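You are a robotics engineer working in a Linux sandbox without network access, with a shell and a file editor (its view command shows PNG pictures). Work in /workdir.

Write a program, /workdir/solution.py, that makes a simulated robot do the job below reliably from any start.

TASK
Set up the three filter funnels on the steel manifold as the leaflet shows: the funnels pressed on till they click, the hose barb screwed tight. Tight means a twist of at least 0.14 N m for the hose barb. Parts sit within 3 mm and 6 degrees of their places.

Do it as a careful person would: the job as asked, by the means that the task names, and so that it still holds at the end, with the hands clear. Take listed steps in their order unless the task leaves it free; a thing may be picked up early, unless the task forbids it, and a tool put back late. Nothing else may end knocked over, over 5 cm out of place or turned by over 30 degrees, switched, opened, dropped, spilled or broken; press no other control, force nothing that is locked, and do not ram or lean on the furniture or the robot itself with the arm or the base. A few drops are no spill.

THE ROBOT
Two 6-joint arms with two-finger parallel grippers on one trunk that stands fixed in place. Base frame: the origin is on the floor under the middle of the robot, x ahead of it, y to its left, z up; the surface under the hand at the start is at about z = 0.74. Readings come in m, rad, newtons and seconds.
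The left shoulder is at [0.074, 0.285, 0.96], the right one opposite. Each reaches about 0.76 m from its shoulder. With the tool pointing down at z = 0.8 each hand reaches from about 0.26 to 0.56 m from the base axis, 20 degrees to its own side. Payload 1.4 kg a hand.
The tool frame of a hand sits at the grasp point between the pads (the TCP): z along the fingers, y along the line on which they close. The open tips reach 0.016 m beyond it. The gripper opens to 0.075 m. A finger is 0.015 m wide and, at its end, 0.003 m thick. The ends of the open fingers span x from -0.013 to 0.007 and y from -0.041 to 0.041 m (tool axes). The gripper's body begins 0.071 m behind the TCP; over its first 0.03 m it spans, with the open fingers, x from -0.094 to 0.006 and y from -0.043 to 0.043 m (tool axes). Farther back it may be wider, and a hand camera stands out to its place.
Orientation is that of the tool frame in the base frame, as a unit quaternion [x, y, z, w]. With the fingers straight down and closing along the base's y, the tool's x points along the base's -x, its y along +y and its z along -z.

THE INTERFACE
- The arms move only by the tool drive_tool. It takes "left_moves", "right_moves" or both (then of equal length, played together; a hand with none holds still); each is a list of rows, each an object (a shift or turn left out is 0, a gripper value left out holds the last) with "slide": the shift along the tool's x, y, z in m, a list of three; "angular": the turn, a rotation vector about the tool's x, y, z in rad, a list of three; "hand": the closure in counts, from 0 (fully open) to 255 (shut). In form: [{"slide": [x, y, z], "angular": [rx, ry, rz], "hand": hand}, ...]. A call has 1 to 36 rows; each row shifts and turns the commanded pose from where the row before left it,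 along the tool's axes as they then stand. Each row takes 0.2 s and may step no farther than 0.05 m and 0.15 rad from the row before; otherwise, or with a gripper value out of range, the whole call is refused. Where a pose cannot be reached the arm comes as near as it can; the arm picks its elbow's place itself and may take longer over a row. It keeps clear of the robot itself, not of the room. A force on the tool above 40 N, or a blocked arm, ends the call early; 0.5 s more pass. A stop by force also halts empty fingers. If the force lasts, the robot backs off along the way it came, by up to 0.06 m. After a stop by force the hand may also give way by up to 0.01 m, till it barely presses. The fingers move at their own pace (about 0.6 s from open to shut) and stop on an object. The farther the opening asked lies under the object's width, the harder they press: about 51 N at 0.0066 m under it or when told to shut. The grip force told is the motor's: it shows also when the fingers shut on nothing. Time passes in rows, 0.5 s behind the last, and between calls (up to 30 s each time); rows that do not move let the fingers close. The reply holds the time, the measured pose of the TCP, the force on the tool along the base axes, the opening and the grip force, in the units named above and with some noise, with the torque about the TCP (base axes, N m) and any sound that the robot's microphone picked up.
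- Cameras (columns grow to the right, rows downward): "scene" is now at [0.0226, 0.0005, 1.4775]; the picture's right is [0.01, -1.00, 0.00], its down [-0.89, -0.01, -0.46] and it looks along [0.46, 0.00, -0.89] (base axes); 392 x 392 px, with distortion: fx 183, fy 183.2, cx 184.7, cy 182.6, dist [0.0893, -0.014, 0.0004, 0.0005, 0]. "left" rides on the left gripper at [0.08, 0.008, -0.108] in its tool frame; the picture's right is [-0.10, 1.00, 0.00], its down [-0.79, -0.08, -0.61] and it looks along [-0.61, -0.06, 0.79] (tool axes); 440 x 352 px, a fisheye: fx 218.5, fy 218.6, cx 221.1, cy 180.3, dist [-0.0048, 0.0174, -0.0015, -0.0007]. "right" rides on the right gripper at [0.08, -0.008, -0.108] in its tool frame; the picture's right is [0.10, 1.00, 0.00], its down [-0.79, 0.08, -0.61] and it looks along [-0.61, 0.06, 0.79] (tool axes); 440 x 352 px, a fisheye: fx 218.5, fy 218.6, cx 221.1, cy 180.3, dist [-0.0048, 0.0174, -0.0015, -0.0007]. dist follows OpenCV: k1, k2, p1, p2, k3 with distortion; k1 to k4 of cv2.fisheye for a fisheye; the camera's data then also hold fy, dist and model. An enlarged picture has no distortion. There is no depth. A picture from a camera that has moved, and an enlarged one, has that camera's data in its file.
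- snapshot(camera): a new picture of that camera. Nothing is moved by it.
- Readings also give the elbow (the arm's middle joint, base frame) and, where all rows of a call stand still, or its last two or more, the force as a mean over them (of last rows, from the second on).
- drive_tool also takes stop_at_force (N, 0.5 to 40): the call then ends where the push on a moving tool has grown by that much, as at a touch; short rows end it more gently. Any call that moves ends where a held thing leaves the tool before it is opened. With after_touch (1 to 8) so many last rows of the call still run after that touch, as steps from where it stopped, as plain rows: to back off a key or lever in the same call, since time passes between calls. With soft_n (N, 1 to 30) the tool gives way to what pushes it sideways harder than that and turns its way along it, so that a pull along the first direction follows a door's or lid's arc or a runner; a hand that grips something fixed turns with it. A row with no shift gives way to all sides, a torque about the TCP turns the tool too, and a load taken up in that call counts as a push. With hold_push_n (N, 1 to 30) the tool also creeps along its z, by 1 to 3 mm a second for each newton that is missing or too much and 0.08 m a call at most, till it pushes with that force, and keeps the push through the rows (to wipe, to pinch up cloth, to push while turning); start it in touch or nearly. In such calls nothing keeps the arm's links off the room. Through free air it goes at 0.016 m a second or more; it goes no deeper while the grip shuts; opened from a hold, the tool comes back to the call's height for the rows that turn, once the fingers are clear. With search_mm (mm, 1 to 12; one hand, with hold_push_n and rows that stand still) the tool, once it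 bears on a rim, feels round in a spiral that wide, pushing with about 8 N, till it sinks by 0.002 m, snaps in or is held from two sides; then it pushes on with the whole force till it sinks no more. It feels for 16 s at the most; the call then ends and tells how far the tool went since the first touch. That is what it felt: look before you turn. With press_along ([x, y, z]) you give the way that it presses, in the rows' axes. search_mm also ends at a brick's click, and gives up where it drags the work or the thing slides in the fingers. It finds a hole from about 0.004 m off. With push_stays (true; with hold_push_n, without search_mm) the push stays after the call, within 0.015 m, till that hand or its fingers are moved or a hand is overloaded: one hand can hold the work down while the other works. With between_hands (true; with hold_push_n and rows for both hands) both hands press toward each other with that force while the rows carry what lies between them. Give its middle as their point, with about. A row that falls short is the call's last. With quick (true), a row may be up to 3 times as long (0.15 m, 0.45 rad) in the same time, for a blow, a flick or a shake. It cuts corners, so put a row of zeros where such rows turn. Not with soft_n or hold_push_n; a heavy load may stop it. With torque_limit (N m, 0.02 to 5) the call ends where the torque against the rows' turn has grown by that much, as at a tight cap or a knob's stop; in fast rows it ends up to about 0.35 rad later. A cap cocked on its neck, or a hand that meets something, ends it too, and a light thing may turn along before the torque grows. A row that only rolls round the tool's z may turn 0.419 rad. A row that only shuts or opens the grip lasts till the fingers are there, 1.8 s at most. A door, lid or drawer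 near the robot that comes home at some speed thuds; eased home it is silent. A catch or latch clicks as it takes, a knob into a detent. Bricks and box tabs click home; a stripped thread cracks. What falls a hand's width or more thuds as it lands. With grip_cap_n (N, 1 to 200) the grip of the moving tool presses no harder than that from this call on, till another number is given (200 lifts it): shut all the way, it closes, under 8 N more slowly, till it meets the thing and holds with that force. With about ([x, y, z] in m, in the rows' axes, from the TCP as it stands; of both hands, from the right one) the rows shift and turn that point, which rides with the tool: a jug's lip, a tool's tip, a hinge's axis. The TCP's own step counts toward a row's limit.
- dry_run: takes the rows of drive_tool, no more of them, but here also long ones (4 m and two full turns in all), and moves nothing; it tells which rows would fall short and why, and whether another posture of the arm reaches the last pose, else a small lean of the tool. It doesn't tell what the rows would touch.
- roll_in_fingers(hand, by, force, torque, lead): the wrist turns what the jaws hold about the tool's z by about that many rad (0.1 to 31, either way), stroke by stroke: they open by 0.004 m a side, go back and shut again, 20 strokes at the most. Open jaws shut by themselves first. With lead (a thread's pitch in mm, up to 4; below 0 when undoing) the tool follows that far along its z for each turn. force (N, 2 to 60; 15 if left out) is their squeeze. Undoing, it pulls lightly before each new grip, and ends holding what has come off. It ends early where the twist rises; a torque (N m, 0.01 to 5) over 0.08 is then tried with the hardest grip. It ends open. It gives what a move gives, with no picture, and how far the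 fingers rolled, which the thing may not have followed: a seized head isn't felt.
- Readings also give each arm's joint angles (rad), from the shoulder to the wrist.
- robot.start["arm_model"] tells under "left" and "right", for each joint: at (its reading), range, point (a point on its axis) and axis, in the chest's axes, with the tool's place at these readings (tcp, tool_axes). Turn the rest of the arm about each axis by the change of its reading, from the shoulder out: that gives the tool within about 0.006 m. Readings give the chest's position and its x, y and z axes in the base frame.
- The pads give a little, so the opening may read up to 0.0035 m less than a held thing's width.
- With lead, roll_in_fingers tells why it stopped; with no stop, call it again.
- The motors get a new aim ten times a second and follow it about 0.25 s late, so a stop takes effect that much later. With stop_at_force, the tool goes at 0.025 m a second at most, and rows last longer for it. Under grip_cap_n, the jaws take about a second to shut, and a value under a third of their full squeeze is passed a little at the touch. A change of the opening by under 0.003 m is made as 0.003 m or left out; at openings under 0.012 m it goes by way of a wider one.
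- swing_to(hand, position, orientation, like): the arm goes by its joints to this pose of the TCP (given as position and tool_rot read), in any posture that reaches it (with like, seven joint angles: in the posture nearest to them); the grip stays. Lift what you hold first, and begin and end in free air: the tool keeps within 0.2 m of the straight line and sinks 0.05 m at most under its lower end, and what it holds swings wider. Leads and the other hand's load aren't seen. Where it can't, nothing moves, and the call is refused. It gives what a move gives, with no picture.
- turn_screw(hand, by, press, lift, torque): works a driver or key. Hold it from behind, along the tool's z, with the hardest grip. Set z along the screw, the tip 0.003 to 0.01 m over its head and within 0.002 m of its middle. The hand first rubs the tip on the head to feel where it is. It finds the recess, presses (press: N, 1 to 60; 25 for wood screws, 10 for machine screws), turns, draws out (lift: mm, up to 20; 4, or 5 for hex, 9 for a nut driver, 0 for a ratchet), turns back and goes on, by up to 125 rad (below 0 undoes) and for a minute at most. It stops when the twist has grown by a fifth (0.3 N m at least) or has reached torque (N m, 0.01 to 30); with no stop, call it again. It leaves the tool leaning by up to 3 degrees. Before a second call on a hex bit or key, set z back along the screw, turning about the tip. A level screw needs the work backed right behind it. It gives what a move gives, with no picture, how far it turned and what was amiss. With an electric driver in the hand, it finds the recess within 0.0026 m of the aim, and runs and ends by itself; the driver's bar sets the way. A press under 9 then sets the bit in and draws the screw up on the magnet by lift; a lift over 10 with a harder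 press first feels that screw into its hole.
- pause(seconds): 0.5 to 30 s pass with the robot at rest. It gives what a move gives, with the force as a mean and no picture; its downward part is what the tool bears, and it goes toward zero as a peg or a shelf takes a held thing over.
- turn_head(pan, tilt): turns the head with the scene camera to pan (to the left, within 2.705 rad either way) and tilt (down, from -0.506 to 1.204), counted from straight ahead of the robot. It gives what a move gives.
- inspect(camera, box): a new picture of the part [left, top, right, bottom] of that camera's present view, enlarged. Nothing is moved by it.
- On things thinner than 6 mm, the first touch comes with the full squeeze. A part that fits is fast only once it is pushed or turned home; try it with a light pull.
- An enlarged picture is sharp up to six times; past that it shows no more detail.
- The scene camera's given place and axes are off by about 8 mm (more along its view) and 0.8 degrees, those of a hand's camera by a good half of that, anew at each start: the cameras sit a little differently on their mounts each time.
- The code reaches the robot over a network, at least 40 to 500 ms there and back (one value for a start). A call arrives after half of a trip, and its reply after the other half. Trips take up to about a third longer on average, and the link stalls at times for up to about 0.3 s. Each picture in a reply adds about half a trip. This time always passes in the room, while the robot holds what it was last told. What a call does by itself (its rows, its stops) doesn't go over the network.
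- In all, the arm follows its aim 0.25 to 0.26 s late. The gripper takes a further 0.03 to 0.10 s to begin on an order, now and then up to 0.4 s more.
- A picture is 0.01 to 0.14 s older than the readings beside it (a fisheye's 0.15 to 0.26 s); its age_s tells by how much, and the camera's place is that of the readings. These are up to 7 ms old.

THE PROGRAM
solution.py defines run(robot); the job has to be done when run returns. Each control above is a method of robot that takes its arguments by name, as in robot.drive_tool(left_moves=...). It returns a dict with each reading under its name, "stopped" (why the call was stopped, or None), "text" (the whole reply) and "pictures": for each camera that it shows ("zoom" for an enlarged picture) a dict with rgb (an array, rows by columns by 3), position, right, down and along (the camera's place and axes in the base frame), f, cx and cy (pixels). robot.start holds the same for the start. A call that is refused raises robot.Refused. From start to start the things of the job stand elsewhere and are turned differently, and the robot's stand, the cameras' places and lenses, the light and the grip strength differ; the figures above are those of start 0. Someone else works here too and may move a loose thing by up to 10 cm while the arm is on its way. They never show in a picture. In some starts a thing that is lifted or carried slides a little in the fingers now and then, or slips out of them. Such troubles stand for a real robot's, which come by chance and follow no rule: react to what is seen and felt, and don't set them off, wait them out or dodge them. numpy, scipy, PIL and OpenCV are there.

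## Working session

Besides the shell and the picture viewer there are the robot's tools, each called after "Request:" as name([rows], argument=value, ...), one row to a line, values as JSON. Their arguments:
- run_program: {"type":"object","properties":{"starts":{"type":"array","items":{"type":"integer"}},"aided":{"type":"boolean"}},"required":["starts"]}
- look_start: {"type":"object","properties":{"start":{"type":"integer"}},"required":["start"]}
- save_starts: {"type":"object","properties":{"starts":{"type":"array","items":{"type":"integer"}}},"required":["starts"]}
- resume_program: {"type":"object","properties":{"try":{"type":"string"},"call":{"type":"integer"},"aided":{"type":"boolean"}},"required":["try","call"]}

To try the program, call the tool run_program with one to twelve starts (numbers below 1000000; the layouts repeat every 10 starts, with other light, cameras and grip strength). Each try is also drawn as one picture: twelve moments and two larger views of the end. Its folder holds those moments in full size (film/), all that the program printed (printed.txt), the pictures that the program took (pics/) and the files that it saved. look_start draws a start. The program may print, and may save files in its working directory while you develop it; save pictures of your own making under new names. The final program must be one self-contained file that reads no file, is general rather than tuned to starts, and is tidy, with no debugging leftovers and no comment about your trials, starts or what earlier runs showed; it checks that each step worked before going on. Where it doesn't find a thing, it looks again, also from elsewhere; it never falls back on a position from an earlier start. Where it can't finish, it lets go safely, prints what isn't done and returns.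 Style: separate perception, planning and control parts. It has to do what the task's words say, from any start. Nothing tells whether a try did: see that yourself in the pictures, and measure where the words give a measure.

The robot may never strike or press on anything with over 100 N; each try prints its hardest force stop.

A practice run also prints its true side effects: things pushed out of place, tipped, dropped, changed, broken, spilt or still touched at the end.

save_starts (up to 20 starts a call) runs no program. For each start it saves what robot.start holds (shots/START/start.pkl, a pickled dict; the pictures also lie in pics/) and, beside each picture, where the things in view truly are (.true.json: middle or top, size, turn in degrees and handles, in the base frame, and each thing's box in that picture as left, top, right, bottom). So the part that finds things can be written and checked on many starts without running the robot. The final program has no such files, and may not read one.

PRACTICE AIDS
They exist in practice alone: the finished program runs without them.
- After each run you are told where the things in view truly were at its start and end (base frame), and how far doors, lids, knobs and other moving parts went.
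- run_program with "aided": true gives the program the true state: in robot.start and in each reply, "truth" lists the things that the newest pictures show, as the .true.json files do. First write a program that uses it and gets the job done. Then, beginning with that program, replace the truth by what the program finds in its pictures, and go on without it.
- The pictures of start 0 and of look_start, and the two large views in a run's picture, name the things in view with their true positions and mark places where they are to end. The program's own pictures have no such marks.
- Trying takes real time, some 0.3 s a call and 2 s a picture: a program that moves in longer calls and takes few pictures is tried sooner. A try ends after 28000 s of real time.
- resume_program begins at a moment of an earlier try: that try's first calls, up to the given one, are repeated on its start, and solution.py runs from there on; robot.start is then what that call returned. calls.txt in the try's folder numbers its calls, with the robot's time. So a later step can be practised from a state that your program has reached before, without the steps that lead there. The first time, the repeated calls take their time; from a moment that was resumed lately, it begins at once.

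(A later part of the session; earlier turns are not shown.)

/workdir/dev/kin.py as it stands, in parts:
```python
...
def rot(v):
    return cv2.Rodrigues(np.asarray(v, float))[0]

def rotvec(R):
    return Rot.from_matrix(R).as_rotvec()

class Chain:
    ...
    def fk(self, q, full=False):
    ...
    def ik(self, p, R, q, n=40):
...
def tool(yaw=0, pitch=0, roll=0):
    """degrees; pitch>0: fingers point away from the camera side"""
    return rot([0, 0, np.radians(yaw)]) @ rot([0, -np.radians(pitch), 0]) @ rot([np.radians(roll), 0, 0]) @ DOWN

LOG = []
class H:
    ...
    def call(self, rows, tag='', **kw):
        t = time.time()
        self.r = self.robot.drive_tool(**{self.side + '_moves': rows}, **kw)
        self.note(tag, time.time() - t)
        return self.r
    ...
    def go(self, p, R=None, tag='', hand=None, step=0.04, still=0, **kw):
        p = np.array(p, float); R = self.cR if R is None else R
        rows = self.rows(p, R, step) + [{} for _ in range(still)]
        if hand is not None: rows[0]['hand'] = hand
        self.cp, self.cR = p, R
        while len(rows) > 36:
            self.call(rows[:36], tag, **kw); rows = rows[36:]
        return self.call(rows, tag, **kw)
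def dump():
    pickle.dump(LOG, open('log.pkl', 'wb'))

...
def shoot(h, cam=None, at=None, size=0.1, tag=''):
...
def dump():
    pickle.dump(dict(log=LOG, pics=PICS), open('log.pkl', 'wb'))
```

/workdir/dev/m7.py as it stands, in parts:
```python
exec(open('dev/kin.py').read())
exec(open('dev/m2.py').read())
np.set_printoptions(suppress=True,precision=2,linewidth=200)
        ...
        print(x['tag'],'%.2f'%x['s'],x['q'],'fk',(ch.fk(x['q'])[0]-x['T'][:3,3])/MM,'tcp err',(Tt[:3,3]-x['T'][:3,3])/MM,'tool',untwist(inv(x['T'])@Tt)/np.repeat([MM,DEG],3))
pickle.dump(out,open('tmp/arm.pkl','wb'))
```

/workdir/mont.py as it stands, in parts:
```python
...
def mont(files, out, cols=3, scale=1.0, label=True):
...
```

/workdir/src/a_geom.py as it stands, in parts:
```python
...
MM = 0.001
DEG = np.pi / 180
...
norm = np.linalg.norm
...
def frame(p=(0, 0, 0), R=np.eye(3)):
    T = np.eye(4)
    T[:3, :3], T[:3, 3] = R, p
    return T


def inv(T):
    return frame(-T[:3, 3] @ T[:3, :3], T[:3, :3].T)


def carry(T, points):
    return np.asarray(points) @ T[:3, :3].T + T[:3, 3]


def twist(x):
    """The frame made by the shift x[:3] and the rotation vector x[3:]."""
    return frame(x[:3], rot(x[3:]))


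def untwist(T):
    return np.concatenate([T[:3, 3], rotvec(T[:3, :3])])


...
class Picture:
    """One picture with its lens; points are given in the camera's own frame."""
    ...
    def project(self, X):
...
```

```bash
cd /workdir; cat > dev/m8.py <<'E'
exec(open('dev/kin.py').read())
exec(open('dev/m2.py').read())
np.set_printoptions(suppress=True,precision=2,linewidth=200)
U=np.repeat([MM,DEG],3)
for run,side,am,rows in pickle.load(open('tmp/arm.pkl','rb')):
  ch=Chain(am,np.array([0,0,.96])); print(run,side, 'mount',untwist(inv(rows[0]['T'])@rows[0]['told'])/U, np.std([untwist(inv(x['T'])@x['told'])/U for x in rows],0), np.std([untwist(inv(x['told2'])@x['told'])/U for x in rows],0))
  M=twist(np.median([untwist(inv(x['T'])@x['told']) for x in rows],0))
  for model in ('J','JT','JB','JBG','JTG'):
    A=[];y=[]
    for x in rows:
        T=x['told']@inv(M); Tt=x['C']@inv(M); p,R,P,Ax=ch.fk(x['q'],True)
        y.append(np.r_[Tt[:3,3]-T[:3,3],rotvec(Tt[:3,:3]@T[:3,:3].T)]/U)
        J=np.vstack([np.cross(Ax,p-P).T,Ax.T]); cols=[np.kron(np.eye(2),R)*U, J*DEG]
        if 'B' in model: cols.append(np.vstack([0*Ax.T,Ax.T])[:,[0,3,4]]*DEG)
        if 'T' in model: cols.append(np.eye(6)*U)
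        if 'G' in model:
            com=p+R@[-.044,0,-.11]; pts=[(P[1]+P[2])/2,(P[2]+P[3])/2,P[4],com]; ms=[1.5,1,.8,.8]
            tau=np.array([sum(m*np.cross(c-P[j],[0,0,-9.8])@Ax[j] for c,m in zip(pts[min(j-1,3):],ms[min(j-1,3):])) for j in (1,2,3)])
            cols.append(J[:,1:4]*tau*DEG)
        A.append(np.hstack(cols)/U[:,None])
    A=np.array(A);y=np.array(y); w=np.ones(len(y)); W=np.repeat([1,4],3)
    for it in range(10):
        c=np.linalg.lstsq(np.vstack([(A*w[:,None,None]*W[:,None]).reshape(-1,A.shape[2]),np.eye(A.shape[2])*np.r_[[.2]*3,[2]*3,[.2]*(A.shape[2]-6)]]),np.r_[(y*w[:,None]*W).ravel(),np.zeros(A.shape[2])],rcond=None)[0]
        r=y-A@c; e=norm(r*W,axis=1); w=1/np.sqrt(1+(e/np.median(e)/1.5)**4)
    print('  ',model,'res',np.median(np.abs(r),0)*1.48,'c',c if model in('J','JBG') else '')
E
python3 dev/m8.py
```

```text
006_start4 right mount [  79.     -8.81 -109.4   -30.54  -27.88   81.11] [0.51 0.33 0.36 0.13 0.14 0.12] [0.31 0.64 0.16 0.14 0.04 0.06]
   J res [1.64 2.72 1.52 0.53 0.45 0.2 ] c [ 1.48 -2.83  3.99 -0.06 -0.93  0.04  0.57 -2.76  3.36 -3.29  0.3   2.29]
   JT res [0.68 1.2  0.82 0.2  0.28 0.19] c 
   JB res [1.19 2.23 1.62 0.38 0.3  0.16] c 
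   JBG res [1.03 2.15 1.36 0.29 0.17 0.14] c [ 0.93 -2.04  5.49 -0.32 -0.66  0.03  0.45 -2.14  5.18 -0.62  0.15  1.6  -0.64 -2.5   0.26  0.11 -0.9   1.75]
   JTG res [0.37 1.   0.88 0.17 0.1  0.12] c 
006_start4 left mount [  79.1     7.6  -106.31  -28.56  -31.42   91.8 ] [0.31 0.44 0.37 0.09 0.14 0.13] [0.23 0.32 0.15 0.04 0.04 0.05]
   J res [1.38 2.46 2.38 0.28 0.4  0.34] c [-2.83 -3.62 -3.84 -0.03 -0.49  0.01  0.34 -2.34  3.98 -4.61 -0.07  1.31]
   JT res [0.8  1.24 1.11 0.27 0.25 0.27] c 
   JB res [0.6  1.96 1.94 0.27 0.29 0.35] c 
   JBG res [1.34 1.6  1.26 0.29 0.16 0.32] c [-4.61 -2.97 -0.5   0.14 -0.1   0.02  0.43 -2.92  5.25 -2.5  -0.43  0.74 -0.67 -1.81  0.62  0.14 -0.59  1.27]
   JTG res [0.63 0.88 0.94 0.25 0.16 0.28] c 
006_start9 right mount [  78.76   -8.43 -109.25  -30.51  -27.77   81.04] [0.21 0.34 0.25 0.06 0.08 0.07] [0.17 0.25 0.2  0.03 0.04 0.03]
   J res [0.8  1.97 1.56 0.63 0.43 0.25] c [-2.01  1.87  5.5  -0.12  0.36 -0.01  0.13  0.53 -0.22  0.08  0.91 -0.06]
   JT res [0.73 1.16 1.44 0.24 0.25 0.22] c 
   JB res [0.83 2.   1.53 0.64 0.45 0.25] c 
   JBG res [0.86 1.61 1.3  0.4  0.34 0.24] c [-1.36  2.1   7.68 -0.24  0.36 -0.02 -0.07  0.05 -3.64 -0.42  0.37 -0.54 -0.28  0.59  0.54 -0.02  0.7   0.12]
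   JTG res [0.74 0.9  1.4  0.24 0.21 0.21] c 
006_start9 left mount [  79.17    7.58 -106.35  -28.38  -31.42   91.75] [0.2  0.31 0.21 0.08 0.06 0.08] [0.25 0.18 0.13 0.03 0.03 0.04]
   J res [1.59 2.08 1.49 0.53 0.37 0.43] c [ 2.59  5.04 -3.93 -0.1  -1.14 -0.02  0.89 -1.31  2.53 -3.22  0.94 -2.01]
   JT res [0.87 1.64 1.36 0.57 0.26 0.44] c 
   JB res [1.24 1.51 1.44 0.49 0.25 0.48] c 
   JBG res [1.24 1.26 1.06 0.54 0.24 0.5 ] c [ 1.4   4.39 -1.58  0.05 -0.69 -0.    0.86 -1.15  3.09 -1.63  0.7  -2.93 -0.92 -1.56  0.52  0.05 -0.38  1.01]
   JTG res [1.15 1.6  1.07 0.52 0.19 0.45] c 
006_start3 right mount [  78.96   -8.83 -109.06  -30.58  -27.54   81.1 ] [0.96 0.43 0.44 0.2  0.24 0.15] [0.35 0.58 0.25 0.13 0.03 0.07]
   J res [1.87 3.1  2.12 0.55 0.26 0.22] c [-5.02  1.44 -3.13 -0.92  0.22 -0.03 -0.24  2.46 -2.01  1.75  1.35 -1.67]
   JT res [0.98 1.07 0.81 0.3  0.18 0.22] c 
   JB res [1.15 3.09 2.05 0.47 0.36 0.2 ] c 
   JBG res [1.39 3.23 1.12 0.35 0.2  0.22] c [-2.63  1.53 -0.03 -0.94  0.11 -0.03 -0.64  1.76 -7.1   0.25  0.32 -1.78  0.32  1.78  1.06 -0.07  1.18 -0.42]
   JTG res [1.04 1.06 0.58 0.18 0.15 0.16] c 
006_start3 left mount [  78.88    7.99 -106.63  -28.35  -31.47   91.71] [0.57 0.74 0.65 0.07 0.21 0.17] [0.38 0.3  0.23 0.07 0.05 0.06]
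   J res [0.99 1.89 2.   0.15 0.17 0.17] c [-0.65 -4.47 -2.93 -0.43 -0.03  0.01  0.64 -2.49  4.01 -4.45  1.17  2.44]
   JT res [0.55 0.69 0.7  0.21 0.17 0.19] c 
   JB res [0.95 1.75 1.39 0.22 0.16 0.21] c 
   JBG res [1.29 1.2  0.8  0.23 0.15 0.2 ] c [-2.82 -3.66 -0.33 -0.38  0.33  0.01  0.85 -2.8   5.35 -1.97  1.04  2.1  -0.55 -2.22  0.29  0.15 -0.67  1.3 ]
   JTG res [0.54 0.6  0.39 0.22 0.13 0.19] c 
```

```bash
cd /workdir; cat > dev/m8.py <<'E'
exec(open('dev/kin.py').read())
exec(open('dev/m2.py').read())
np.set_printoptions(suppress=True,precision=2,linewidth=220)
U=np.repeat([MM,DEG],3)
for run,side,am,rows in pickle.load(open('tmp/arm.pkl','rb')):
  ch=Chain(am,np.array([0,0,.96])); print(run,side)
  M=twist(np.median([untwist(inv(x['T'])@x['told']) for x in rows],0))
  last=ch.q0
  for x in rows:
      p,R,P,Ax=ch.fk(x['q'],True)
      com=p+R@[-.04,0,-.11]; pts=[(P[1]+P[2])/2,(P[2]+P[3])/2,P[4],com]; ms=[1.5,1,.8,.8]
      x['tau']=np.array([0]+[sum(m*np.cross(c-P[j],[0,0,-9.8])@Ax[j] for c,m in zip(pts[min(j-1,3):],ms[min(j-1,3):])) for j in (1,2,3,4,5)])
      k=int(x['tag'][1])
      if k: last=ch.ik(p+[[0,0.02,0],[0,-0.02,0],[-0.01,0,0.02]][k-1],R@rot([0,0,[.2,-.2,0][k-1]]),x['q'])[0]
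      x['dir']=np.tanh((x['q']-last)/0.01); last=x['q']
  def res(c,mask):
      c=c*mask; r=[]
      for x in rows:
          q=x['q']; dq=c[6:12]+c[18:24]*x['tau']+c[24:30]*x['dir']+c[30:36]*(q-[.3,.5,1.4,1,1.57,0])+c[36:42]*np.tanh(x['tau']/[1,1,1,1,.05,.005])
          D=twist(c[12:18]*U)@frame(*ch.fk(q+dq*DEG))@inv(frame(*ch.fk(q)))
          r.append(untwist(inv(D@x['told']@inv(M)@twist(c[:6]*U))@x['C']@inv(M))/U*np.repeat([1,4],3))
      return np.r_[np.ravel(r),c/np.r_[[3]*3,[.3]*3,[3]*6,[20]*3,[.5]*3,[1]*24]]
  for name,mask in (('basic',np.r_[[1]*15,0,0,0, 0,1,1,1,1,0, [0]*18]),('dir',np.r_[[1]*15,0,0,0, 0,1,1,1,1,0, [1]*6,[0]*10,1,1]),('all',np.r_[[1]*18, 0,1,1,1,1,0, [1]*12,0,0,0,0,1,1])):
      s=least_squares(res,np.zeros(42),args=(mask,),loss='cauchy',f_scale=1.5,max_nfev=12); c=s.x*mask
      print('  ',name,'res',np.median(np.abs(s.fun[:-42].reshape(-1,6)),0)*1.48/np.repeat([1,4],3))
      if name=='dir': print('      m',c[:6],'dq',c[6:12],'b',c[12:15],'sag',c[19:23],'dir',c[24:30],c[40:])
      if name=='all': print('      brot',c[15:18],'gain',c[30:36])
E
OMP_NUM_THREADS=1 python3 dev/m8.py
cat > dev/m9.py <<'E'
exec(open('dev/kin.py').read())
np.set_printoptions(suppress=True,precision=1,linewidth=220)
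L=pickle.load(open('runs/004_start4/log.pkl','rb')); st=pickle.load(open('shots/4/start.pkl','rb'))
ch=Chain(st['arm_model']['right'],np.array([0,0,.96])); l=None
for r in L[2:-2]:
    q=np.array(r['right_joint angles'])[Chain.J]; qc=ch.ik(r['cp'],r['cR'],q)[0]; q=ch.ik(np.array(r['right_position']),Rot.from_quat(r['right_tool_rot']).as_matrix(),q)[0]
    if l is not None: print('dcmd',(qc-l[0])*1e3,'dq',(q-l[1])*1e3,'lag',(qc-q)*1e3)
    l=qc,q
E
python3 dev/m9.py
```

```text
006_start4 right
   basic res [0.72 1.17 0.58 0.28 0.12 0.2 ]
   dir res [0.35 0.48 0.55 0.22 0.11 0.16]
      m [ 2.04 -0.69  2.68 -0.35 -0.75  0.02] dq [-0.12 -0.7  -1.11 -3.16  0.45  1.65] b [-11.75   0.24   2.11] sag [0.03 0.27 0.51 0.19] dir [-0.13  0.02 -0.   -0.02 -0.05 -0.12] [0.23 0.04]
   all res [0.28 0.42 0.29 0.16 0.12 0.08]
      brot [-0.05 -0.72  0.02] gain [ 0.05 -0.1   0.13  0.11 -0.25  0.01]
006_start4 left
   basic res [0.6  0.95 0.74 0.18 0.2  0.29]
   dir res [0.67 1.49 1.7  0.16 0.16 0.19]
      m [-1.43 -2.05  0.55  0.05 -0.18  0.19] dq [ 0.28 -2.94  0.23 -3.62  0.1   1.47] b [-3.91 -0.01 -0.32] sag [0.11 0.36 0.53 0.  ] dir [-0.09  0.04  0.02 -0.02 -0.09 -0.22] [0.22 0.08]
   all res [0.53 0.45 0.23 0.17 0.12 0.2 ]
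      brot [ 0.17 -0.73  0.01] gain [ 0.03 -0.13  0.24  0.23 -0.09  0.01]
006_start9 right
   basic res [0.76 0.82 0.97 0.3  0.14 0.3 ]
   dir res [0.64 0.6  0.97 0.24 0.12 0.21]
      m [-2.04  1.64 10.77 -0.12  0.26 -0.01] dq [ 0.2  -0.65 -1.68  0.38  0.89 -0.04] b [2.5  0.46 0.91] sag [0.03 0.32 0.6  0.2 ] dir [-0.12 -0.02  0.02 -0.03 -0.08 -0.14] [0.34 0.04]
   all res [0.77 0.66 0.71 0.24 0.19 0.12]
      brot [-0.05 -0.54  1.83] gain [ 0.26 -0.61 -0.33  0.06  0.09 -0.04]
006_start9 left
   basic res [0.77 1.24 0.86 0.34 0.34 0.45]
   dir res [0.51 0.79 0.81 0.28 0.27 0.35]
      m [ 3.22  4.92 -2.23  0.1  -0.69  0.01] dq [ 0.07 -1.44  0.55 -2.23  1.23 -2.84] b [-7.77 -3.49 -3.49] sag [0.06 0.   0.43 0.28] dir [-0.19 -0.1  -0.11 -0.08 -0.09 -0.2 ] [ 0.12 -0.05]
   all res [0.44 0.91 0.45 0.2  0.27 0.36]
      brot [ 0.05 -0.8  -0.22] gain [-0.98  0.16  0.39  0.26  0.01 -0.27]
006_start3 right
   basic res [0.84 1.63 0.53 0.23 0.13 0.2 ]
   dir res [0.62 0.66 0.86 0.27 0.23 0.16]
      m [-4.88  0.45  1.06 -0.99 -0.    0.11] dq [-0.14  1.07 -2.16  1.64  1.38 -1.74] b [6.   2.63 0.52] sag [-0.02  0.33  0.31 -0.29] dir [-0.18 -0.03 -0.02 -0.03 -0.02 -0.05] [ 0.35 -0.04]
   all res [1.45 2.27 0.55 0.41 0.36 0.16]
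      brot [-0.24  0.53  0.13] gain [ 0.64 -0.14 -0.28  0.13  0.24 -0.14]
006_start3 left
   basic res [0.57 0.7  0.57 0.17 0.11 0.15]
   dir res [0.28 0.34 0.49 0.11 0.14 0.07]
      m [-0.36 -3.55  0.07 -0.3   0.31 -0.  ] dq [ 0.33 -1.17  1.   -3.34  1.42  2.1 ] b [-10.68   1.1    0.51] sag [ 0.04 -0.05  0.49  0.28] dir [-0.11 -0.04 -0.03 -0.07 -0.04 -0.05] [ 0.13 -0.05]
   all res [0.32 0.34 0.3  0.06 0.11 0.05]
      brot [-0.25 -0.72 -0.01] gain [-0.13 -0.65  0.31  0.14 -0.06 -0.05]
dcmd [-0. -0.  0. -0. -0. -0.] dq [ 0.8 -0.7  1.  -0.3 -0.   0.8] lag [-1.6  3.3  1.2 -7.5  7.9  4.5]
dcmd [0. 0. 0. 0. 0. 0.] dq [0. 0. 0. 0. 0. 0.] lag [-1.6  3.3  1.2 -7.5  7.9  4.5]
dcmd [-2.2  7.  -9.7  2.8  0.  -2.2] dq [ -3.    8.1 -10.1   1.2  -1.8  -1. ] lag [-0.8  2.1  1.5 -5.9  9.7  3.2]
dcmd [-2.2  7.  -9.8  2.8  0.  -2.2] dq [-0.5  7.4 -9.2  1.8  0.  -0.5] lag [-2.5  1.7  0.9 -4.8  9.7  1.5]
dcmd [-2.2  7.  -9.9  2.8 -0.  -2.2] dq [-2.   2.9 -2.  -0.8  0.   0. ] lag [-2.7  5.8 -6.9 -1.2  9.7 -0.7]
dcmd [-2.2  7.  -9.9  3.  -0.  -2.2] dq [ -1.8   9.3 -11.9   0.8   0.8  -1.8] lag [-3.1  3.5 -5.   1.   8.9 -1.1]
dcmd [ 2.2 -7.   9.9 -2.9  0.   2.2] dq [ 0.1 -0.4  0.5 -0.1  0.   0.1] lag [-1.  -3.1  4.5 -1.8  8.9  1. ]
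dcmd [ 2.2 -7.   9.9 -2.9 -0.   2.2] dq [ 0.6 -4.7 10.2 -3.7 -0.8 -1.4] lag [ 0.6 -5.5  4.2 -1.   9.7  4.6]
dcmd [ 2.2 -7.   9.8 -2.8 -0.   2.2] dq [ 2.6 -6.4  8.5  0.5  1.   0.6] lag [ 0.2 -6.1  5.5 -4.3  8.7  6.2]
dcmd [ 2.2 -7.   9.7 -2.8 -0.   2.2] dq [ 1.5 -5.2 10.2 -5.  -0.   1.5] lag [ 0.9 -7.8  5.  -2.1  8.7  6.9]
dcmd [ 5.   3.2 -4.4  1.3  0.   5. ] dq [ 1.8  0.7  0.1  0.9 -0.8  3.8] lag [ 4.1 -5.4  0.5 -1.8  9.6  8.1]
dcmd [ 4.9  3.1 -4.4  1.2 -0.   5. ] dq [ 6.8  1.1 -4.   1.   0.8  4.8] lag [ 2.3 -3.4  0.  -1.5  8.8  8.3]
dcmd [ 4.9  3.2 -4.5  1.3 -0.   4.9] dq [ 3.2  0.3 -0.8  0.5 -0.   3.2] lag [ 4.  -0.5 -3.6 -0.7  8.8 10.1]
dcmd [-4.9 -3.2  4.5 -1.2  0.  -4.9] dq [-1.2  0.1 -0.1  0.   0.  -1.2] lag [ 0.3 -3.7  0.9 -2.   8.8  6.3]
dcmd [-4.9 -3.2  4.4 -1.3  0.  -4.9] dq [-3.9  0.  -0.   0.   0.  -1.9] lag [-0.8 -6.9  5.4 -3.3  8.8  3.3]
dcmd [-5.  -3.1  4.4 -1.2  0.  -5. ] dq [-4.2 -5.6  7.8 -2.2  0.  -4.2] lag [-1.6 -4.5  1.9 -2.3  8.7  2.5]
dcmd [-5.  -3.1  4.4 -1.2 -0.  -5. ] dq [-5.9 -2.   7.6 -5.6  0.  -3.9] lag [-0.7 -5.6 -1.3  2.   8.7  1.4]
dcmd [ 0.  -2.  -9.3 11.3  0.  -0. ] dq [ 0.7  1.8 -5.4  8.1  0.2  0.6] lag [-1.3 -9.4 -5.2  5.2  8.5  0.7]
dcmd [-0.  -1.9 -9.4 11.3 -0.  -0. ] dq [-0.4 -7.6 -4.2  7.4 -0.2 -0.4] lag [ -0.9  -3.7 -10.4   9.2   8.7   1.1]
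dcmd [ 0.  -1.8 -9.6 11.4  0.   0. ] dq [  0.2  -0.4 -12.   14.2  -0.8  -1.8] lag [-1.1 -5.1 -8.   6.4  9.5  2.9]
dcmd [-0.  -1.6 -9.8 11.4 -0.  -0. ] dq [ 1.  -3.7 -8.4 10.3  0.8  1. ] lag [-2.1 -3.  -9.3  7.4  8.7  1.9]
dcmd [ -0.    1.6   9.8 -11.4  -0.    0. ] dq [ 0.1  1.2 -0.8 -2.2  0.8  0.1] lag [-2.2 -2.6  1.3 -1.7  7.9  1.8]
dcmd [  0.    1.8   9.6 -11.4   0.   -0. ] dq [-0.2 -1.4  6.4 -9.5 -0.2 -0.1] lag [-2.1  0.6  4.4 -3.6  8.1  1.9]
dcmd [  0.    1.9   9.5 -11.3   0.   -0. ] dq [-1.9  0.9  7.2 -9.1  2.6  0.1] lag [-0.1  1.6  6.7 -5.8  5.5  1.9]
dcmd [  0.    2.    9.3 -11.3   0.   -0. ] dq [ -0.2   0.4  12.  -13.1  -1.8  -0.2] lag [ 0.1  3.2  4.  -3.9  7.3  2.1]
```

```bash
cd /workdir; cat > dev/e4.py <<'E'
def run(robot):
    R, L = H(robot, 'right'), H(robot, 'left')
    LOG.append(dict(robot.start))
    H.note = lambda *a: None
    bx=[t for t in robot.start['truth'] if 'board' in t['name']][0]['centre']
    for h,sg in ((R,-1),(L,1)):
        h.go([0.36,0.25*sg,0.92],tool(0,-15),still=2)
        for c in (0,140,255):
            if c: h.call([dict(hand=c),{},{}])
            shoot(h,None,h.p+h.R@[0,0,-0.005],0.125,'fing')
        h.go([0.16,0.56*sg,0.97],tool(69*sg,0),hand=0)
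    shoot(R,'scene',tag='wide')
    for x in (-0.11,0.1):
        for y in (-0.45,-0.23,-0.01,0.21,0.43): shoot(R,'scene',[x+bx[0],y+bx[1],0.75],0.3,'scene')
    dump()
E
cat dev/kin.py dev/e4.py > solution.py
```

```text
(no output)
```

Request:
run_program(starts=[0,1,2,3,4,5,6,7,8,9], aided=true)

```text
start 0: the program ran to its end; ended at 25 s after 25 calls; force stops 0; side effects: none; picture: runs/007_start0/film.png
truly, at the start (base frame, m): filter base middle [0.492, -0.213, 0.769], turned -90.0 degrees; filter support middle [0.253, 0.174, 0.75], turned -9.0 degrees; funnel lid middle [0.541, 0.265, 0.76], turned 136.0 degrees; filter base middle [0.368, -0.216, 0.769], turned 66.0 degrees; filter support middle [0.325, -0.066, 0.757], turned -177.0 degrees; funnel lid middle [0.285, 0.355, 0.76], turned 65.0 degrees; filter base middle [0.264, -0.25, 0.769], turned 64.0 degrees; filter support middle [0.37, 0.18, 0.757], turned 91.0 degrees; funnel lid middle [0.381, 0.274, 0.76], turned 131.0 degrees; filter funnel middle [0.415, -0.376, 0.768], turned 171.0 degrees; filter funnel middle [0.504, -0.411, 0.768], turned -106.0 degrees; filter funnel middle [0.284, -0.365, 0.773], turned -85.0 degrees; hose barb middle [0.465, 0.462, 0.753], turned -106.0 degrees; blue work board middle [0.427, 0.03, 0.75], turned -90.0 degrees; steel manifold middle [0.477, 0.03, 0.778], turned -90.0 degrees
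truly, at the end (base frame, m): filter base middle [0.492, -0.213, 0.769], turned -90.0 degrees; filter support middle [0.253, 0.174, 0.75], turned -9.0 degrees; funnel lid middle [0.541, 0.265, 0.76], turned 136.0 degrees; filter base middle [0.368, -0.216, 0.769], turned 66.0 degrees; filter support middle [0.325, -0.066, 0.757], turned -177.0 degrees; funnel lid middle [0.285, 0.355, 0.76], turned 65.0 degrees; filter base middle [0.264, -0.25, 0.769], turned 64.0 degrees; filter support middle [0.37, 0.18, 0.757], turned 91.0 degrees; funnel lid middle [0.381, 0.274, 0.76], turned 131.0 degrees; filter funnel middle [0.415, -0.376, 0.768], turned 171.0 degrees; filter funnel middle [0.504, -0.411, 0.768], turned -106.0 degrees; filter funnel middle [0.284, -0.365, 0.773], turned -85.0 degrees; hose barb middle [0.465, 0.462, 0.753], turned -106.0 degrees

start 1: the program ran to its end; ended at 20 s after 25 calls; force stops 0; side effects: none; picture: runs/007_start1/film.png
truly, at the start (base frame, m): filter base middle [0.492, -0.313, 0.769], turned -90.0 degrees; filter support middle [0.305, 0.011, 0.758], turned -116.0 degrees; funnel lid middle [0.492, 0.175, 0.76], turned -90.0 degrees; filter base middle [0.384, -0.353, 0.769], turned -103.0 degrees; filter support middle [0.263, -0.13, 0.757], turned -89.0 degrees; funnel lid middle [0.399, 0.175, 0.76], turned -90.0 degrees; filter base middle [0.284, -0.288, 0.769], turned 99.0 degrees; filter support middle [0.32, -0.212, 0.757], turned 44.0 degrees; funnel lid middle [0.291, 0.2, 0.76], turned -36.0 degrees; filter funnel middle [0.482, -0.463, 0.773], turned -91.0 degrees; filter funnel middle [0.389, -0.503, 0.768], turned -151.0 degrees; filter funnel middle [0.306, -0.405, 0.783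], turned -90.0 degrees; hose barb middle [0.512, 0.27, 0.761], turned -147.0 degrees; blue work board middle [0.427, -0.07, 0.75], turned -90.0 degrees; steel manifold middle [0.477, -0.07, 0.778], turned -90.0 degrees
truly, at the end (base frame, m): filter base middle [0.492, -0.313, 0.769], turned -90.0 degrees; filter support middle [0.305, 0.011, 0.758], turned -116.0 degrees; funnel lid middle [0.492, 0.175, 0.76], turned -90.0 degrees; filter base middle [0.384, -0.353, 0.769], turned -103.0 degrees; filter support middle [0.263, -0.13, 0.757], turned -89.0 degrees; funnel lid middle [0.399, 0.175, 0.76], turned -90.0 degrees; filter base middle [0.284, -0.288, 0.769], turned 99.0 degrees; filter support middle [0.32, -0.212, 0.757], turned 44.0 degrees; funnel lid middle [0.291, 0.2, 0.76], turned -36.0 degrees; filter funnel middle [0.482, -0.463, 0.773], turned -91.0 degrees; filter funnel middle [0.389, -0.503, 0.768], turned -151.0 degrees; filter funnel middle [0.306, -0.405, 0.783], turned -90.0 degrees; hose barb middle [0.512, 0.27, 0.761], turned -147.0 degrees

start 2: the program ran to its end; ended at 23 s after 25 calls; force stops 0; side effects: none; picture: runs/007_start2/film.png
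truly, at the start (base frame, m): filter base middle [0.514, -0.293, 0.769], turned 15.0 degrees; filter support middle [0.332, 0.213, 0.757], turned 170.0 degrees; funnel lid middle [0.492, 0.175, 0.76], turned -90.0 degrees; filter base middle [0.42, -0.33, 0.769], turned 5.0 degrees; filter support middle [0.31, -0.067, 0.757], turned 108.0 degrees; funnel lid middle [0.331, 0.289, 0.76], turned 138.0 degrees; filter base middle [0.341, -0.351, 0.769], turned -157.0 degrees; filter support middle [0.33, -0.444, 0.757], turned -161.0 degrees; funnel lid middle [0.251, 0.061, 0.758], turned 81.0 degrees; filter funnel middle [0.483, -0.498, 0.768], turned 171.0 degrees; filter funnel middle [0.476, -0.417, 0.776], turned 116.0 degrees; filter funnel middle [0.35, -0.214, 0.776], turned -25.0 degrees; hose barb middle [0.46, 0.263, 0.761], turned -124.0 degrees; blue work board middle [0.427, -0.07, 0.75], turned -90.0 degrees; steel manifold middle [0.477, -0.07, 0.778], turned -90.0 degrees
truly, at the end (base frame, m): filter base middle [0.514, -0.293, 0.769], turned 15.0 degrees; filter support middle [0.332, 0.213, 0.757], turned 170.0 degrees; funnel lid middle [0.492, 0.175, 0.76], turned -90.0 degrees; filter base middle [0.42, -0.33, 0.769], turned 5.0 degrees; filter support middle [0.31, -0.067, 0.757], turned 108.0 degrees; funnel lid middle [0.331, 0.289, 0.76], turned 138.0 degrees; filter base middle [0.341, -0.351, 0.769], turned -157.0 degrees; filter support middle [0.33, -0.444, 0.757], turned -161.0 degrees; funnel lid middle [0.251, 0.061, 0.758], turned 81.0 degrees; filter funnel middle [0.483, -0.498, 0.768], turned 171.0 degrees; filter funnel middle [0.476, -0.417, 0.776], turned 116.0 degrees; filter funnel middle [0.35, -0.214, 0.776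], turned -25.0 degrees; hose barb middle [0.46, 0.263, 0.761], turned -124.0 degrees

start 3: the program ran to its end; ended at 20 s after 25 calls; force stops 0; side effects: none; picture: runs/007_start3/film.png
truly, at the start (base frame, m): filter base middle [0.525, -0.216, 0.769], turned 91.0 degrees; filter support middle [0.3, -0.101, 0.757], turned -142.0 degrees; funnel lid middle [0.492, 0.275, 0.76], turned -90.0 degrees; filter base middle [0.419, -0.225, 0.769], turned 16.0 degrees; filter support middle [0.376, -0.046, 0.757], turned -4.0 degrees; funnel lid middle [0.399, 0.275, 0.76], turned -90.0 degrees; filter base middle [0.326, -0.232, 0.769], turned 175.0 degrees; filter support middle [0.342, 0.21, 0.757], turned 179.0 degrees; funnel lid middle [0.295, 0.301, 0.76], turned -166.0 degrees; filter funnel middle [0.542, -0.394, 0.767], turned -168.0 degrees; filter funnel middle [0.466, -0.343, 0.776], turned 6.0 degrees; filter funnel middle [0.314, -0.317, 0.776], turned -175.0 degrees; hose barb middle [0.504, 0.366, 0.761], turned 134.0 degrees; blue work board middle [0.427, 0.03, 0.75], turned -90.0 degrees; steel manifold middle [0.477, 0.03, 0.778], turned -90.0 degrees
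truly, at the end (base frame, m): filter base middle [0.525, -0.216, 0.769], turned 91.0 degrees; filter support middle [0.3, -0.101, 0.757], turned -142.0 degrees; funnel lid middle [0.492, 0.275, 0.76], turned -90.0 degrees; filter base middle [0.419, -0.225, 0.769], turned 16.0 degrees; filter support middle [0.376, -0.046, 0.757], turned -4.0 degrees; funnel lid middle [0.399, 0.275, 0.76], turned -90.0 degrees; filter base middle [0.326, -0.232, 0.769], turned 175.0 degrees; filter support middle [0.342, 0.21, 0.757], turned 179.0 degrees; funnel lid middle [0.295, 0.301, 0.76], turned -166.0 degrees; filter funnel middle [0.542, -0.394, 0.767], turned -168.0 degrees; filter funnel middle [0.466, -0.343, 0.776], turned 6.0 degrees; filter funnel middle [0.314, -0.317, 0.776], turned -175.0 degrees; hose barb middle [0.504, 0.366, 0.761], turned 134.0 degrees

start 4: the program ran to its end; ended at 18 s after 25 calls; force stops 0; side effects: none; picture: runs/007_start4/film.png
truly, at the start (base frame, m): filter base middle [0.579, -0.238, 0.769], turned -3.0 degrees; filter support middle [0.287, 0.09, 0.757], turned -77.0 degrees; funnel lid middle [0.492, 0.225, 0.76], turned -90.0 degrees; filter base middle [0.399, -0.263, 0.769], turned -90.0 degrees; filter support middle [0.271, 0.024, 0.757], turned 82.0 degrees; funnel lid middle [0.348, 0.372, 0.758], turned -2.0 degrees; filter base middle [0.27, -0.228, 0.769], turned -110.0 degrees; filter support middle [0.386, -0.181, 0.757], turned -101.0 degrees; funnel lid middle [0.267, 0.282, 0.76], turned 30.0 degrees; filter funnel middle [0.503, -0.441, 0.768], turned -153.0 degrees; filter funnel middle [0.409, -0.369, 0.776], turned -121.0 degrees; filter funnel middle [0.268, -0.334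, 0.775], turned -80.0 degrees; hose barb middle [0.432, 0.37, 0.753], turned 19.0 degrees; steel manifold middle [0.477, -0.02, 0.778], turned -90.0 degrees; blue work board middle [0.427, -0.02, 0.75], turned -90.0 degrees
truly, at the end (base frame, m): filter base middle [0.579, -0.238, 0.769], turned -3.0 degrees; filter support middle [0.287, 0.09, 0.757], turned -77.0 degrees; funnel lid middle [0.492, 0.225, 0.76], turned -90.0 degrees; filter base middle [0.399, -0.263, 0.769], turned -90.0 degrees; filter support middle [0.271, 0.024, 0.757], turned 82.0 degrees; funnel lid middle [0.348, 0.372, 0.758], turned -2.0 degrees; filter base middle [0.27, -0.228, 0.769], turned -110.0 degrees; filter support middle [0.386, -0.181, 0.757], turned -101.0 degrees; funnel lid middle [0.267, 0.282, 0.76], turned 30.0 degrees; filter funnel middle [0.503, -0.441, 0.768], turned -153.0 degrees; filter funnel middle [0.409, -0.369, 0.776], turned -121.0 degrees; filter funnel middle [0.268, -0.334, 0.775], turned -80.0 degrees; hose barb middle [0.432, 0.37, 0.753], turned 19.0 degrees

start 5: the program ran to its end; ended at 18 s after 25 calls; force stops 0; side effects: none; picture: runs/007_start5/film.png
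truly, at the start (base frame, m): filter base middle [0.635, -0.194, 0.769], turned -159.0 degrees; filter support middle [0.458, 0.188, 0.758], turned 52.0 degrees; funnel lid middle [0.681, 0.086, 0.76], turned 176.0 degrees; filter base middle [0.491, -0.226, 0.769], turned 24.0 degrees; filter support middle [0.392, -0.107, 0.757], turned 95.0 degrees; funnel lid middle [0.517, 0.273, 0.76], turned -96.0 degrees; filter base middle [0.472, -0.048, 0.769], turned 175.0 degrees; filter support middle [0.391, 0.063, 0.758], turned -137.0 degrees; funnel lid middle [0.405, 0.382, 0.76], turned 81.0 degrees; filter funnel middle [0.634, -0.328, 0.776], turned 26.0 degrees; filter funnel middle [0.485, -0.331, 0.776], turned 23.0 degrees; filter funnel middle [0.349, -0.327, 0.773], turned 129.0 degrees; hose barb middle [0.535, 0.413, 0.753], turned 158.0 degrees; blue work board middle [0.527, 0.03, 0.75], turned -90.0 degrees; steel manifold middle [0.577, 0.03, 0.778], turned -90.0 degrees
truly, at the end (base frame, m): filter base middle [0.635, -0.194, 0.769], turned -159.0 degrees; filter support middle [0.458, 0.188, 0.758], turned 52.0 degrees; funnel lid middle [0.681, 0.086, 0.76], turned 176.0 degrees; filter base middle [0.491, -0.226, 0.769], turned 24.0 degrees; filter support middle [0.392, -0.107, 0.757], turned 95.0 degrees; funnel lid middle [0.517, 0.273, 0.76], turned -96.0 degrees; filter base middle [0.472, -0.048, 0.769], turned 175.0 degrees; filter support middle [0.391, 0.063, 0.758], turned -137.0 degrees; funnel lid middle [0.405, 0.382, 0.76], turned 81.0 degrees; filter funnel middle [0.634, -0.328, 0.776], turned 26.0 degrees; filter funnel middle [0.485, -0.331, 0.776], turned 23.0 degrees; filter funnel middle [0.349, -0.327, 0.773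], turned 129.0 degrees; hose barb middle [0.535, 0.413, 0.753], turned 158.0 degrees

start 6: the program ran to its end; ended at 15 s after 25 calls; force stops 0; side effects: none; picture: runs/007_start6/film.png
truly, at the start (base frame, m): filter base middle [0.559, -0.242, 0.769], turned 100.0 degrees; filter support middle [0.423, 0.122, 0.757], turned -107.0 degrees; funnel lid middle [0.61, 0.207, 0.76], turned -65.0 degrees; filter base middle [0.425, -0.265, 0.769], turned -98.0 degrees; filter support middle [0.38, -0.014, 0.757], turned 179.0 degrees; funnel lid middle [0.308, 0.066, 0.76], turned 93.0 degrees; filter base middle [0.33, -0.238, 0.769], turned -170.0 degrees; filter support middle [0.438, -0.115, 0.757], turned -4.0 degrees; funnel lid middle [0.321, 0.265, 0.76], turned -15.0 degrees; filter funnel middle [0.593, -0.346, 0.776], turned -10.0 degrees; filter funnel middle [0.416, -0.534, 0.768], turned 71.0 degrees; filter funnel middle [0.34, -0.411, 0.773], turned -37.0 degrees; hose barb middle [0.487, 0.348, 0.761], turned 4.0 degrees; blue work board middle [0.477, -0.02, 0.75], turned -90.0 degrees; steel manifold middle [0.527, -0.02, 0.778], turned -90.0 degrees
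truly, at the end (base frame, m): filter base middle [0.559, -0.242, 0.769], turned 100.0 degrees; filter support middle [0.423, 0.122, 0.757], turned -107.0 degrees; funnel lid middle [0.61, 0.207, 0.76], turned -65.0 degrees; filter base middle [0.425, -0.265, 0.769], turned -98.0 degrees; filter support middle [0.38, -0.014, 0.757], turned 179.0 degrees; funnel lid middle [0.308, 0.066, 0.76], turned 93.0 degrees; filter base middle [0.33, -0.238, 0.769], turned -170.0 degrees; filter support middle [0.438, -0.115, 0.757], turned -4.0 degrees; funnel lid middle [0.321, 0.265, 0.76], turned -15.0 degrees; filter funnel middle [0.593, -0.346, 0.776], turned -10.0 degrees; filter funnel middle [0.416, -0.534, 0.768], turned 71.0 degrees; filter funnel middle [0.34, -0.411, 0.773], turned -37.0 degrees; hose barb middle [0.487, 0.348, 0.761], turned 4.0 degrees

start 7: the program ran to its end; ended at 16 s after 25 calls; force stops 0; side effects: none; picture: runs/007_start7/film.png
truly, at the start (base frame, m): filter base middle [0.724, -0.267, 0.769], turned 157.0 degrees; filter support middle [0.512, 0.101, 0.757], turned 162.0 degrees; funnel lid middle [0.673, 0.209, 0.76], turned 15.0 degrees; filter base middle [0.453, -0.268, 0.769], turned 45.0 degrees; filter support middle [0.419, 0.138, 0.757], turned -90.0 degrees; funnel lid middle [0.461, 0.311, 0.76], turned -91.0 degrees; filter base middle [0.482, -0.05, 0.769], turned -51.0 degrees; filter support middle [0.403, -0.085, 0.75], turned -43.0 degrees; funnel lid middle [0.403, 0.052, 0.758], turned -112.0 degrees; filter funnel middle [0.573, -0.328, 0.776], turned -2.0 degrees; filter funnel middle [0.567, -0.49, 0.768], turned -112.0 degrees; filter funnel middle [0.427, -0.413, 0.773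], turned -33.0 degrees; hose barb middle [0.588, 0.33, 0.761], turned 160.0 degrees; blue work board middle [0.577, -0.02, 0.75], turned -90.0 degrees; steel manifold middle [0.627, -0.02, 0.778], turned -90.0 degrees
truly, at the end (base frame, m): filter base middle [0.724, -0.267, 0.769], turned 157.0 degrees; filter support middle [0.512, 0.101, 0.757], turned 162.0 degrees; funnel lid middle [0.673, 0.209, 0.76], turned 15.0 degrees; filter base middle [0.453, -0.268, 0.769], turned 45.0 degrees; filter support middle [0.419, 0.138, 0.757], turned -90.0 degrees; funnel lid middle [0.461, 0.311, 0.76], turned -91.0 degrees; filter base middle [0.482, -0.05, 0.769], turned -51.0 degrees; filter support middle [0.403, -0.085, 0.75], turned -43.0 degrees; funnel lid middle [0.403, 0.052, 0.758], turned -112.0 degrees; filter funnel middle [0.573, -0.328, 0.776], turned -2.0 degrees; filter funnel middle [0.567, -0.49, 0.768], turned -112.0 degrees; filter funnel middle [0.427, -0.413, 0.773], turned -33.0 degrees; hose barb middle [0.588, 0.33, 0.761], turned 160.0 degrees

start 8: the program ran to its end; ended at 22 s after 25 calls; force stops 0; side effects: none; picture: runs/007_start8/film.png
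truly, at the start (base frame, m): filter base middle [0.556, -0.309, 0.769], turned -21.0 degrees; filter support middle [0.341, 0.099, 0.758], turned 2.0 degrees; funnel lid middle [0.511, 0.179, 0.76], turned -127.0 degrees; filter base middle [0.299, -0.447, 0.769], turned 25.0 degrees; filter support middle [0.379, -0.134, 0.757], turned 97.0 degrees; funnel lid middle [0.25, 0.019, 0.758], turned -73.0 degrees; filter base middle [0.358, -0.236, 0.769], turned -4.0 degrees; filter support middle [0.416, -0.353, 0.757], turned 66.0 degrees; funnel lid middle [0.301, 0.288, 0.76], turned 180.0 degrees; filter funnel middle [0.562, -0.382, 0.776], turned 14.0 degrees; filter funnel middle [0.429, -0.502, 0.768], turned -161.0 degrees; filter funnel middle [0.272, -0.304, 0.775], turned 78.0 degrees; hose barb middle [0.431, 0.223, 0.761], turned -158.0 degrees; blue work board middle [0.427, -0.07, 0.75], turned -90.0 degrees; steel manifold middle [0.477, -0.07, 0.778], turned -90.0 degrees
truly, at the end (base frame, m): filter base middle [0.556, -0.309, 0.769], turned -21.0 degrees; filter support middle [0.341, 0.099, 0.758], turned 2.0 degrees; funnel lid middle [0.511, 0.179, 0.76], turned -127.0 degrees; filter base middle [0.299, -0.447, 0.769], turned 25.0 degrees; filter support middle [0.379, -0.134, 0.757], turned 97.0 degrees; funnel lid middle [0.25, 0.019, 0.758], turned -73.0 degrees; filter base middle [0.358, -0.236, 0.769], turned -4.0 degrees; filter support middle [0.416, -0.353, 0.757], turned 66.0 degrees; funnel lid middle [0.301, 0.288, 0.76], turned 180.0 degrees; filter funnel middle [0.562, -0.382, 0.776], turned 14.0 degrees; filter funnel middle [0.429, -0.502, 0.768], turned -161.0 degrees; filter funnel middle [0.272, -0.304, 0.775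], turned 78.0 degrees; hose barb middle [0.431, 0.223, 0.761], turned -158.0 degrees

start 9: the program ran to its end; ended at 17 s after 25 calls; force stops 0; side effects: none; picture: runs/007_start9/film.png
truly, at the start (base frame, m): filter base middle [0.582, -0.227, 0.769], turned 179.0 degrees; filter support middle [0.319, 0.309, 0.757], turned -144.0 degrees; funnel lid middle [0.558, 0.176, 0.76], turned 47.0 degrees; filter base middle [0.399, -0.313, 0.769], turned -90.0 degrees; filter support middle [0.296, -0.054, 0.758], turned -108.0 degrees; funnel lid middle [0.377, 0.069, 0.76], turned -94.0 degrees; filter base middle [0.306, -0.313, 0.769], turned -90.0 degrees; filter support middle [0.284, -0.426, 0.757], turned 60.0 degrees; funnel lid middle [0.366, 0.185, 0.76], turned 35.0 degrees; filter funnel middle [0.448, -0.394, 0.776], turned 95.0 degrees; filter funnel middle [0.434, -0.497, 0.768], turned 159.0 degrees; filter funnel middle [0.309, -0.226, 0.776], turned -69.0 degrees; hose barb middle [0.378, 0.292, 0.761], turned -80.0 degrees; blue work board middle [0.427, -0.07, 0.75], turned -90.0 degrees; steel manifold middle [0.477, -0.07, 0.778], turned -90.0 degrees
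truly, at the end (base frame, m): filter base middle [0.582, -0.227, 0.769], turned 179.0 degrees; filter support middle [0.319, 0.309, 0.757], turned -144.0 degrees; funnel lid middle [0.558, 0.176, 0.76], turned 47.0 degrees; filter base middle [0.399, -0.313, 0.769], turned -90.0 degrees; filter support middle [0.296, -0.054, 0.758], turned -108.0 degrees; funnel lid middle [0.377, 0.069, 0.76], turned -94.0 degrees; filter base middle [0.306, -0.313, 0.769], turned -90.0 degrees; filter support middle [0.284, -0.426, 0.757], turned 60.0 degrees; funnel lid middle [0.366, 0.185, 0.76], turned 35.0 degrees; filter funnel middle [0.448, -0.394, 0.776], turned 95.0 degrees; filter funnel middle [0.434, -0.497, 0.768], turned 159.0 degrees; filter funnel middle [0.309, -0.226, 0.776], turned -69.0 degrees; hose barb middle [0.378, 0.292, 0.761], turned -80.0 degrees
```

```bash
cd /workdir
cat > dev/m10.py <<'E'
exec(open('dev/m2.py').read())
ims=[];f=[]
for s in range(10):
    D=pickle.load(open(f'runs/007_start{s}/log.pkl','rb')); P=D['pics']; b=[t for t in D['log'][0]['truth'] if 'board' in t['name']][0]['centre']
    print(s,b,[ (t['centre'],t['size'],t['yaw'],t['tilt']) for p in P for t in (p['truth'] or []) if 'leaf' in t['name']][:1])
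    xs=np.arange(.26,-.26,-.0017)+b[0]; ys=np.arange(.6,-.62,-.0017)+b[1]
    G=np.stack(np.broadcast_arrays(xs[:,None],ys[None,:],0.75),-1); out=np.zeros(G.shape[:2]+(3,),np.uint8); best=np.full(G.shape[:2],1e9)
    for p in P[7:]:
        p=Picture(p); u=p.project(carry(inv(p.told),G)).astype(np.float32); im=cv2.remap(p.rgb,u,None,cv2.INTER_LINEAR); d=np.abs(u-196).max(-1); m=d<best; out[m]=im[m]; best[m]=d[m]
    if s in (0,2,5,6,8,9): ims.append(out[:,:,::-1])
    if s==2: f=[p['rgb'][:,:,::-1] for p in (P[0],P[1],P[3],P[6])]
mont(ims,'tmp/a.png',2); mont(f,'tmp/b.png',4)
E
python3 dev/m10.py
```

```text
0 [0.427, 0.03, 0.75] [([0.737, 0.058, 0.873], [0.42, 0.193, 0.265], -83.0, 0)]
1 [0.427, -0.07, 0.75] [([0.744, -0.139, 0.873], [0.42, 0.193, 0.265], -90.0, 0)]
2 [0.427, -0.07, 0.75] [([0.729, -0.144, 0.873], [0.42, 0.193, 0.265], -95.0, 0)]
3 [0.427, 0.03, 0.75] [([0.734, 0.123, 0.873], [0.42, 0.193, 0.265], -86.0, 0)]
4 [0.427, -0.02, 0.75] []
5 [0.527, 0.03, 0.75] []
6 [0.477, -0.02, 0.75] []
7 [0.577, -0.02, 0.75] []
8 [0.427, -0.07, 0.75] [([0.727, -0.131, 0.873], [0.42, 0.193, 0.265], -85.0, 0)]
9 [0.427, -0.07, 0.75] []
```

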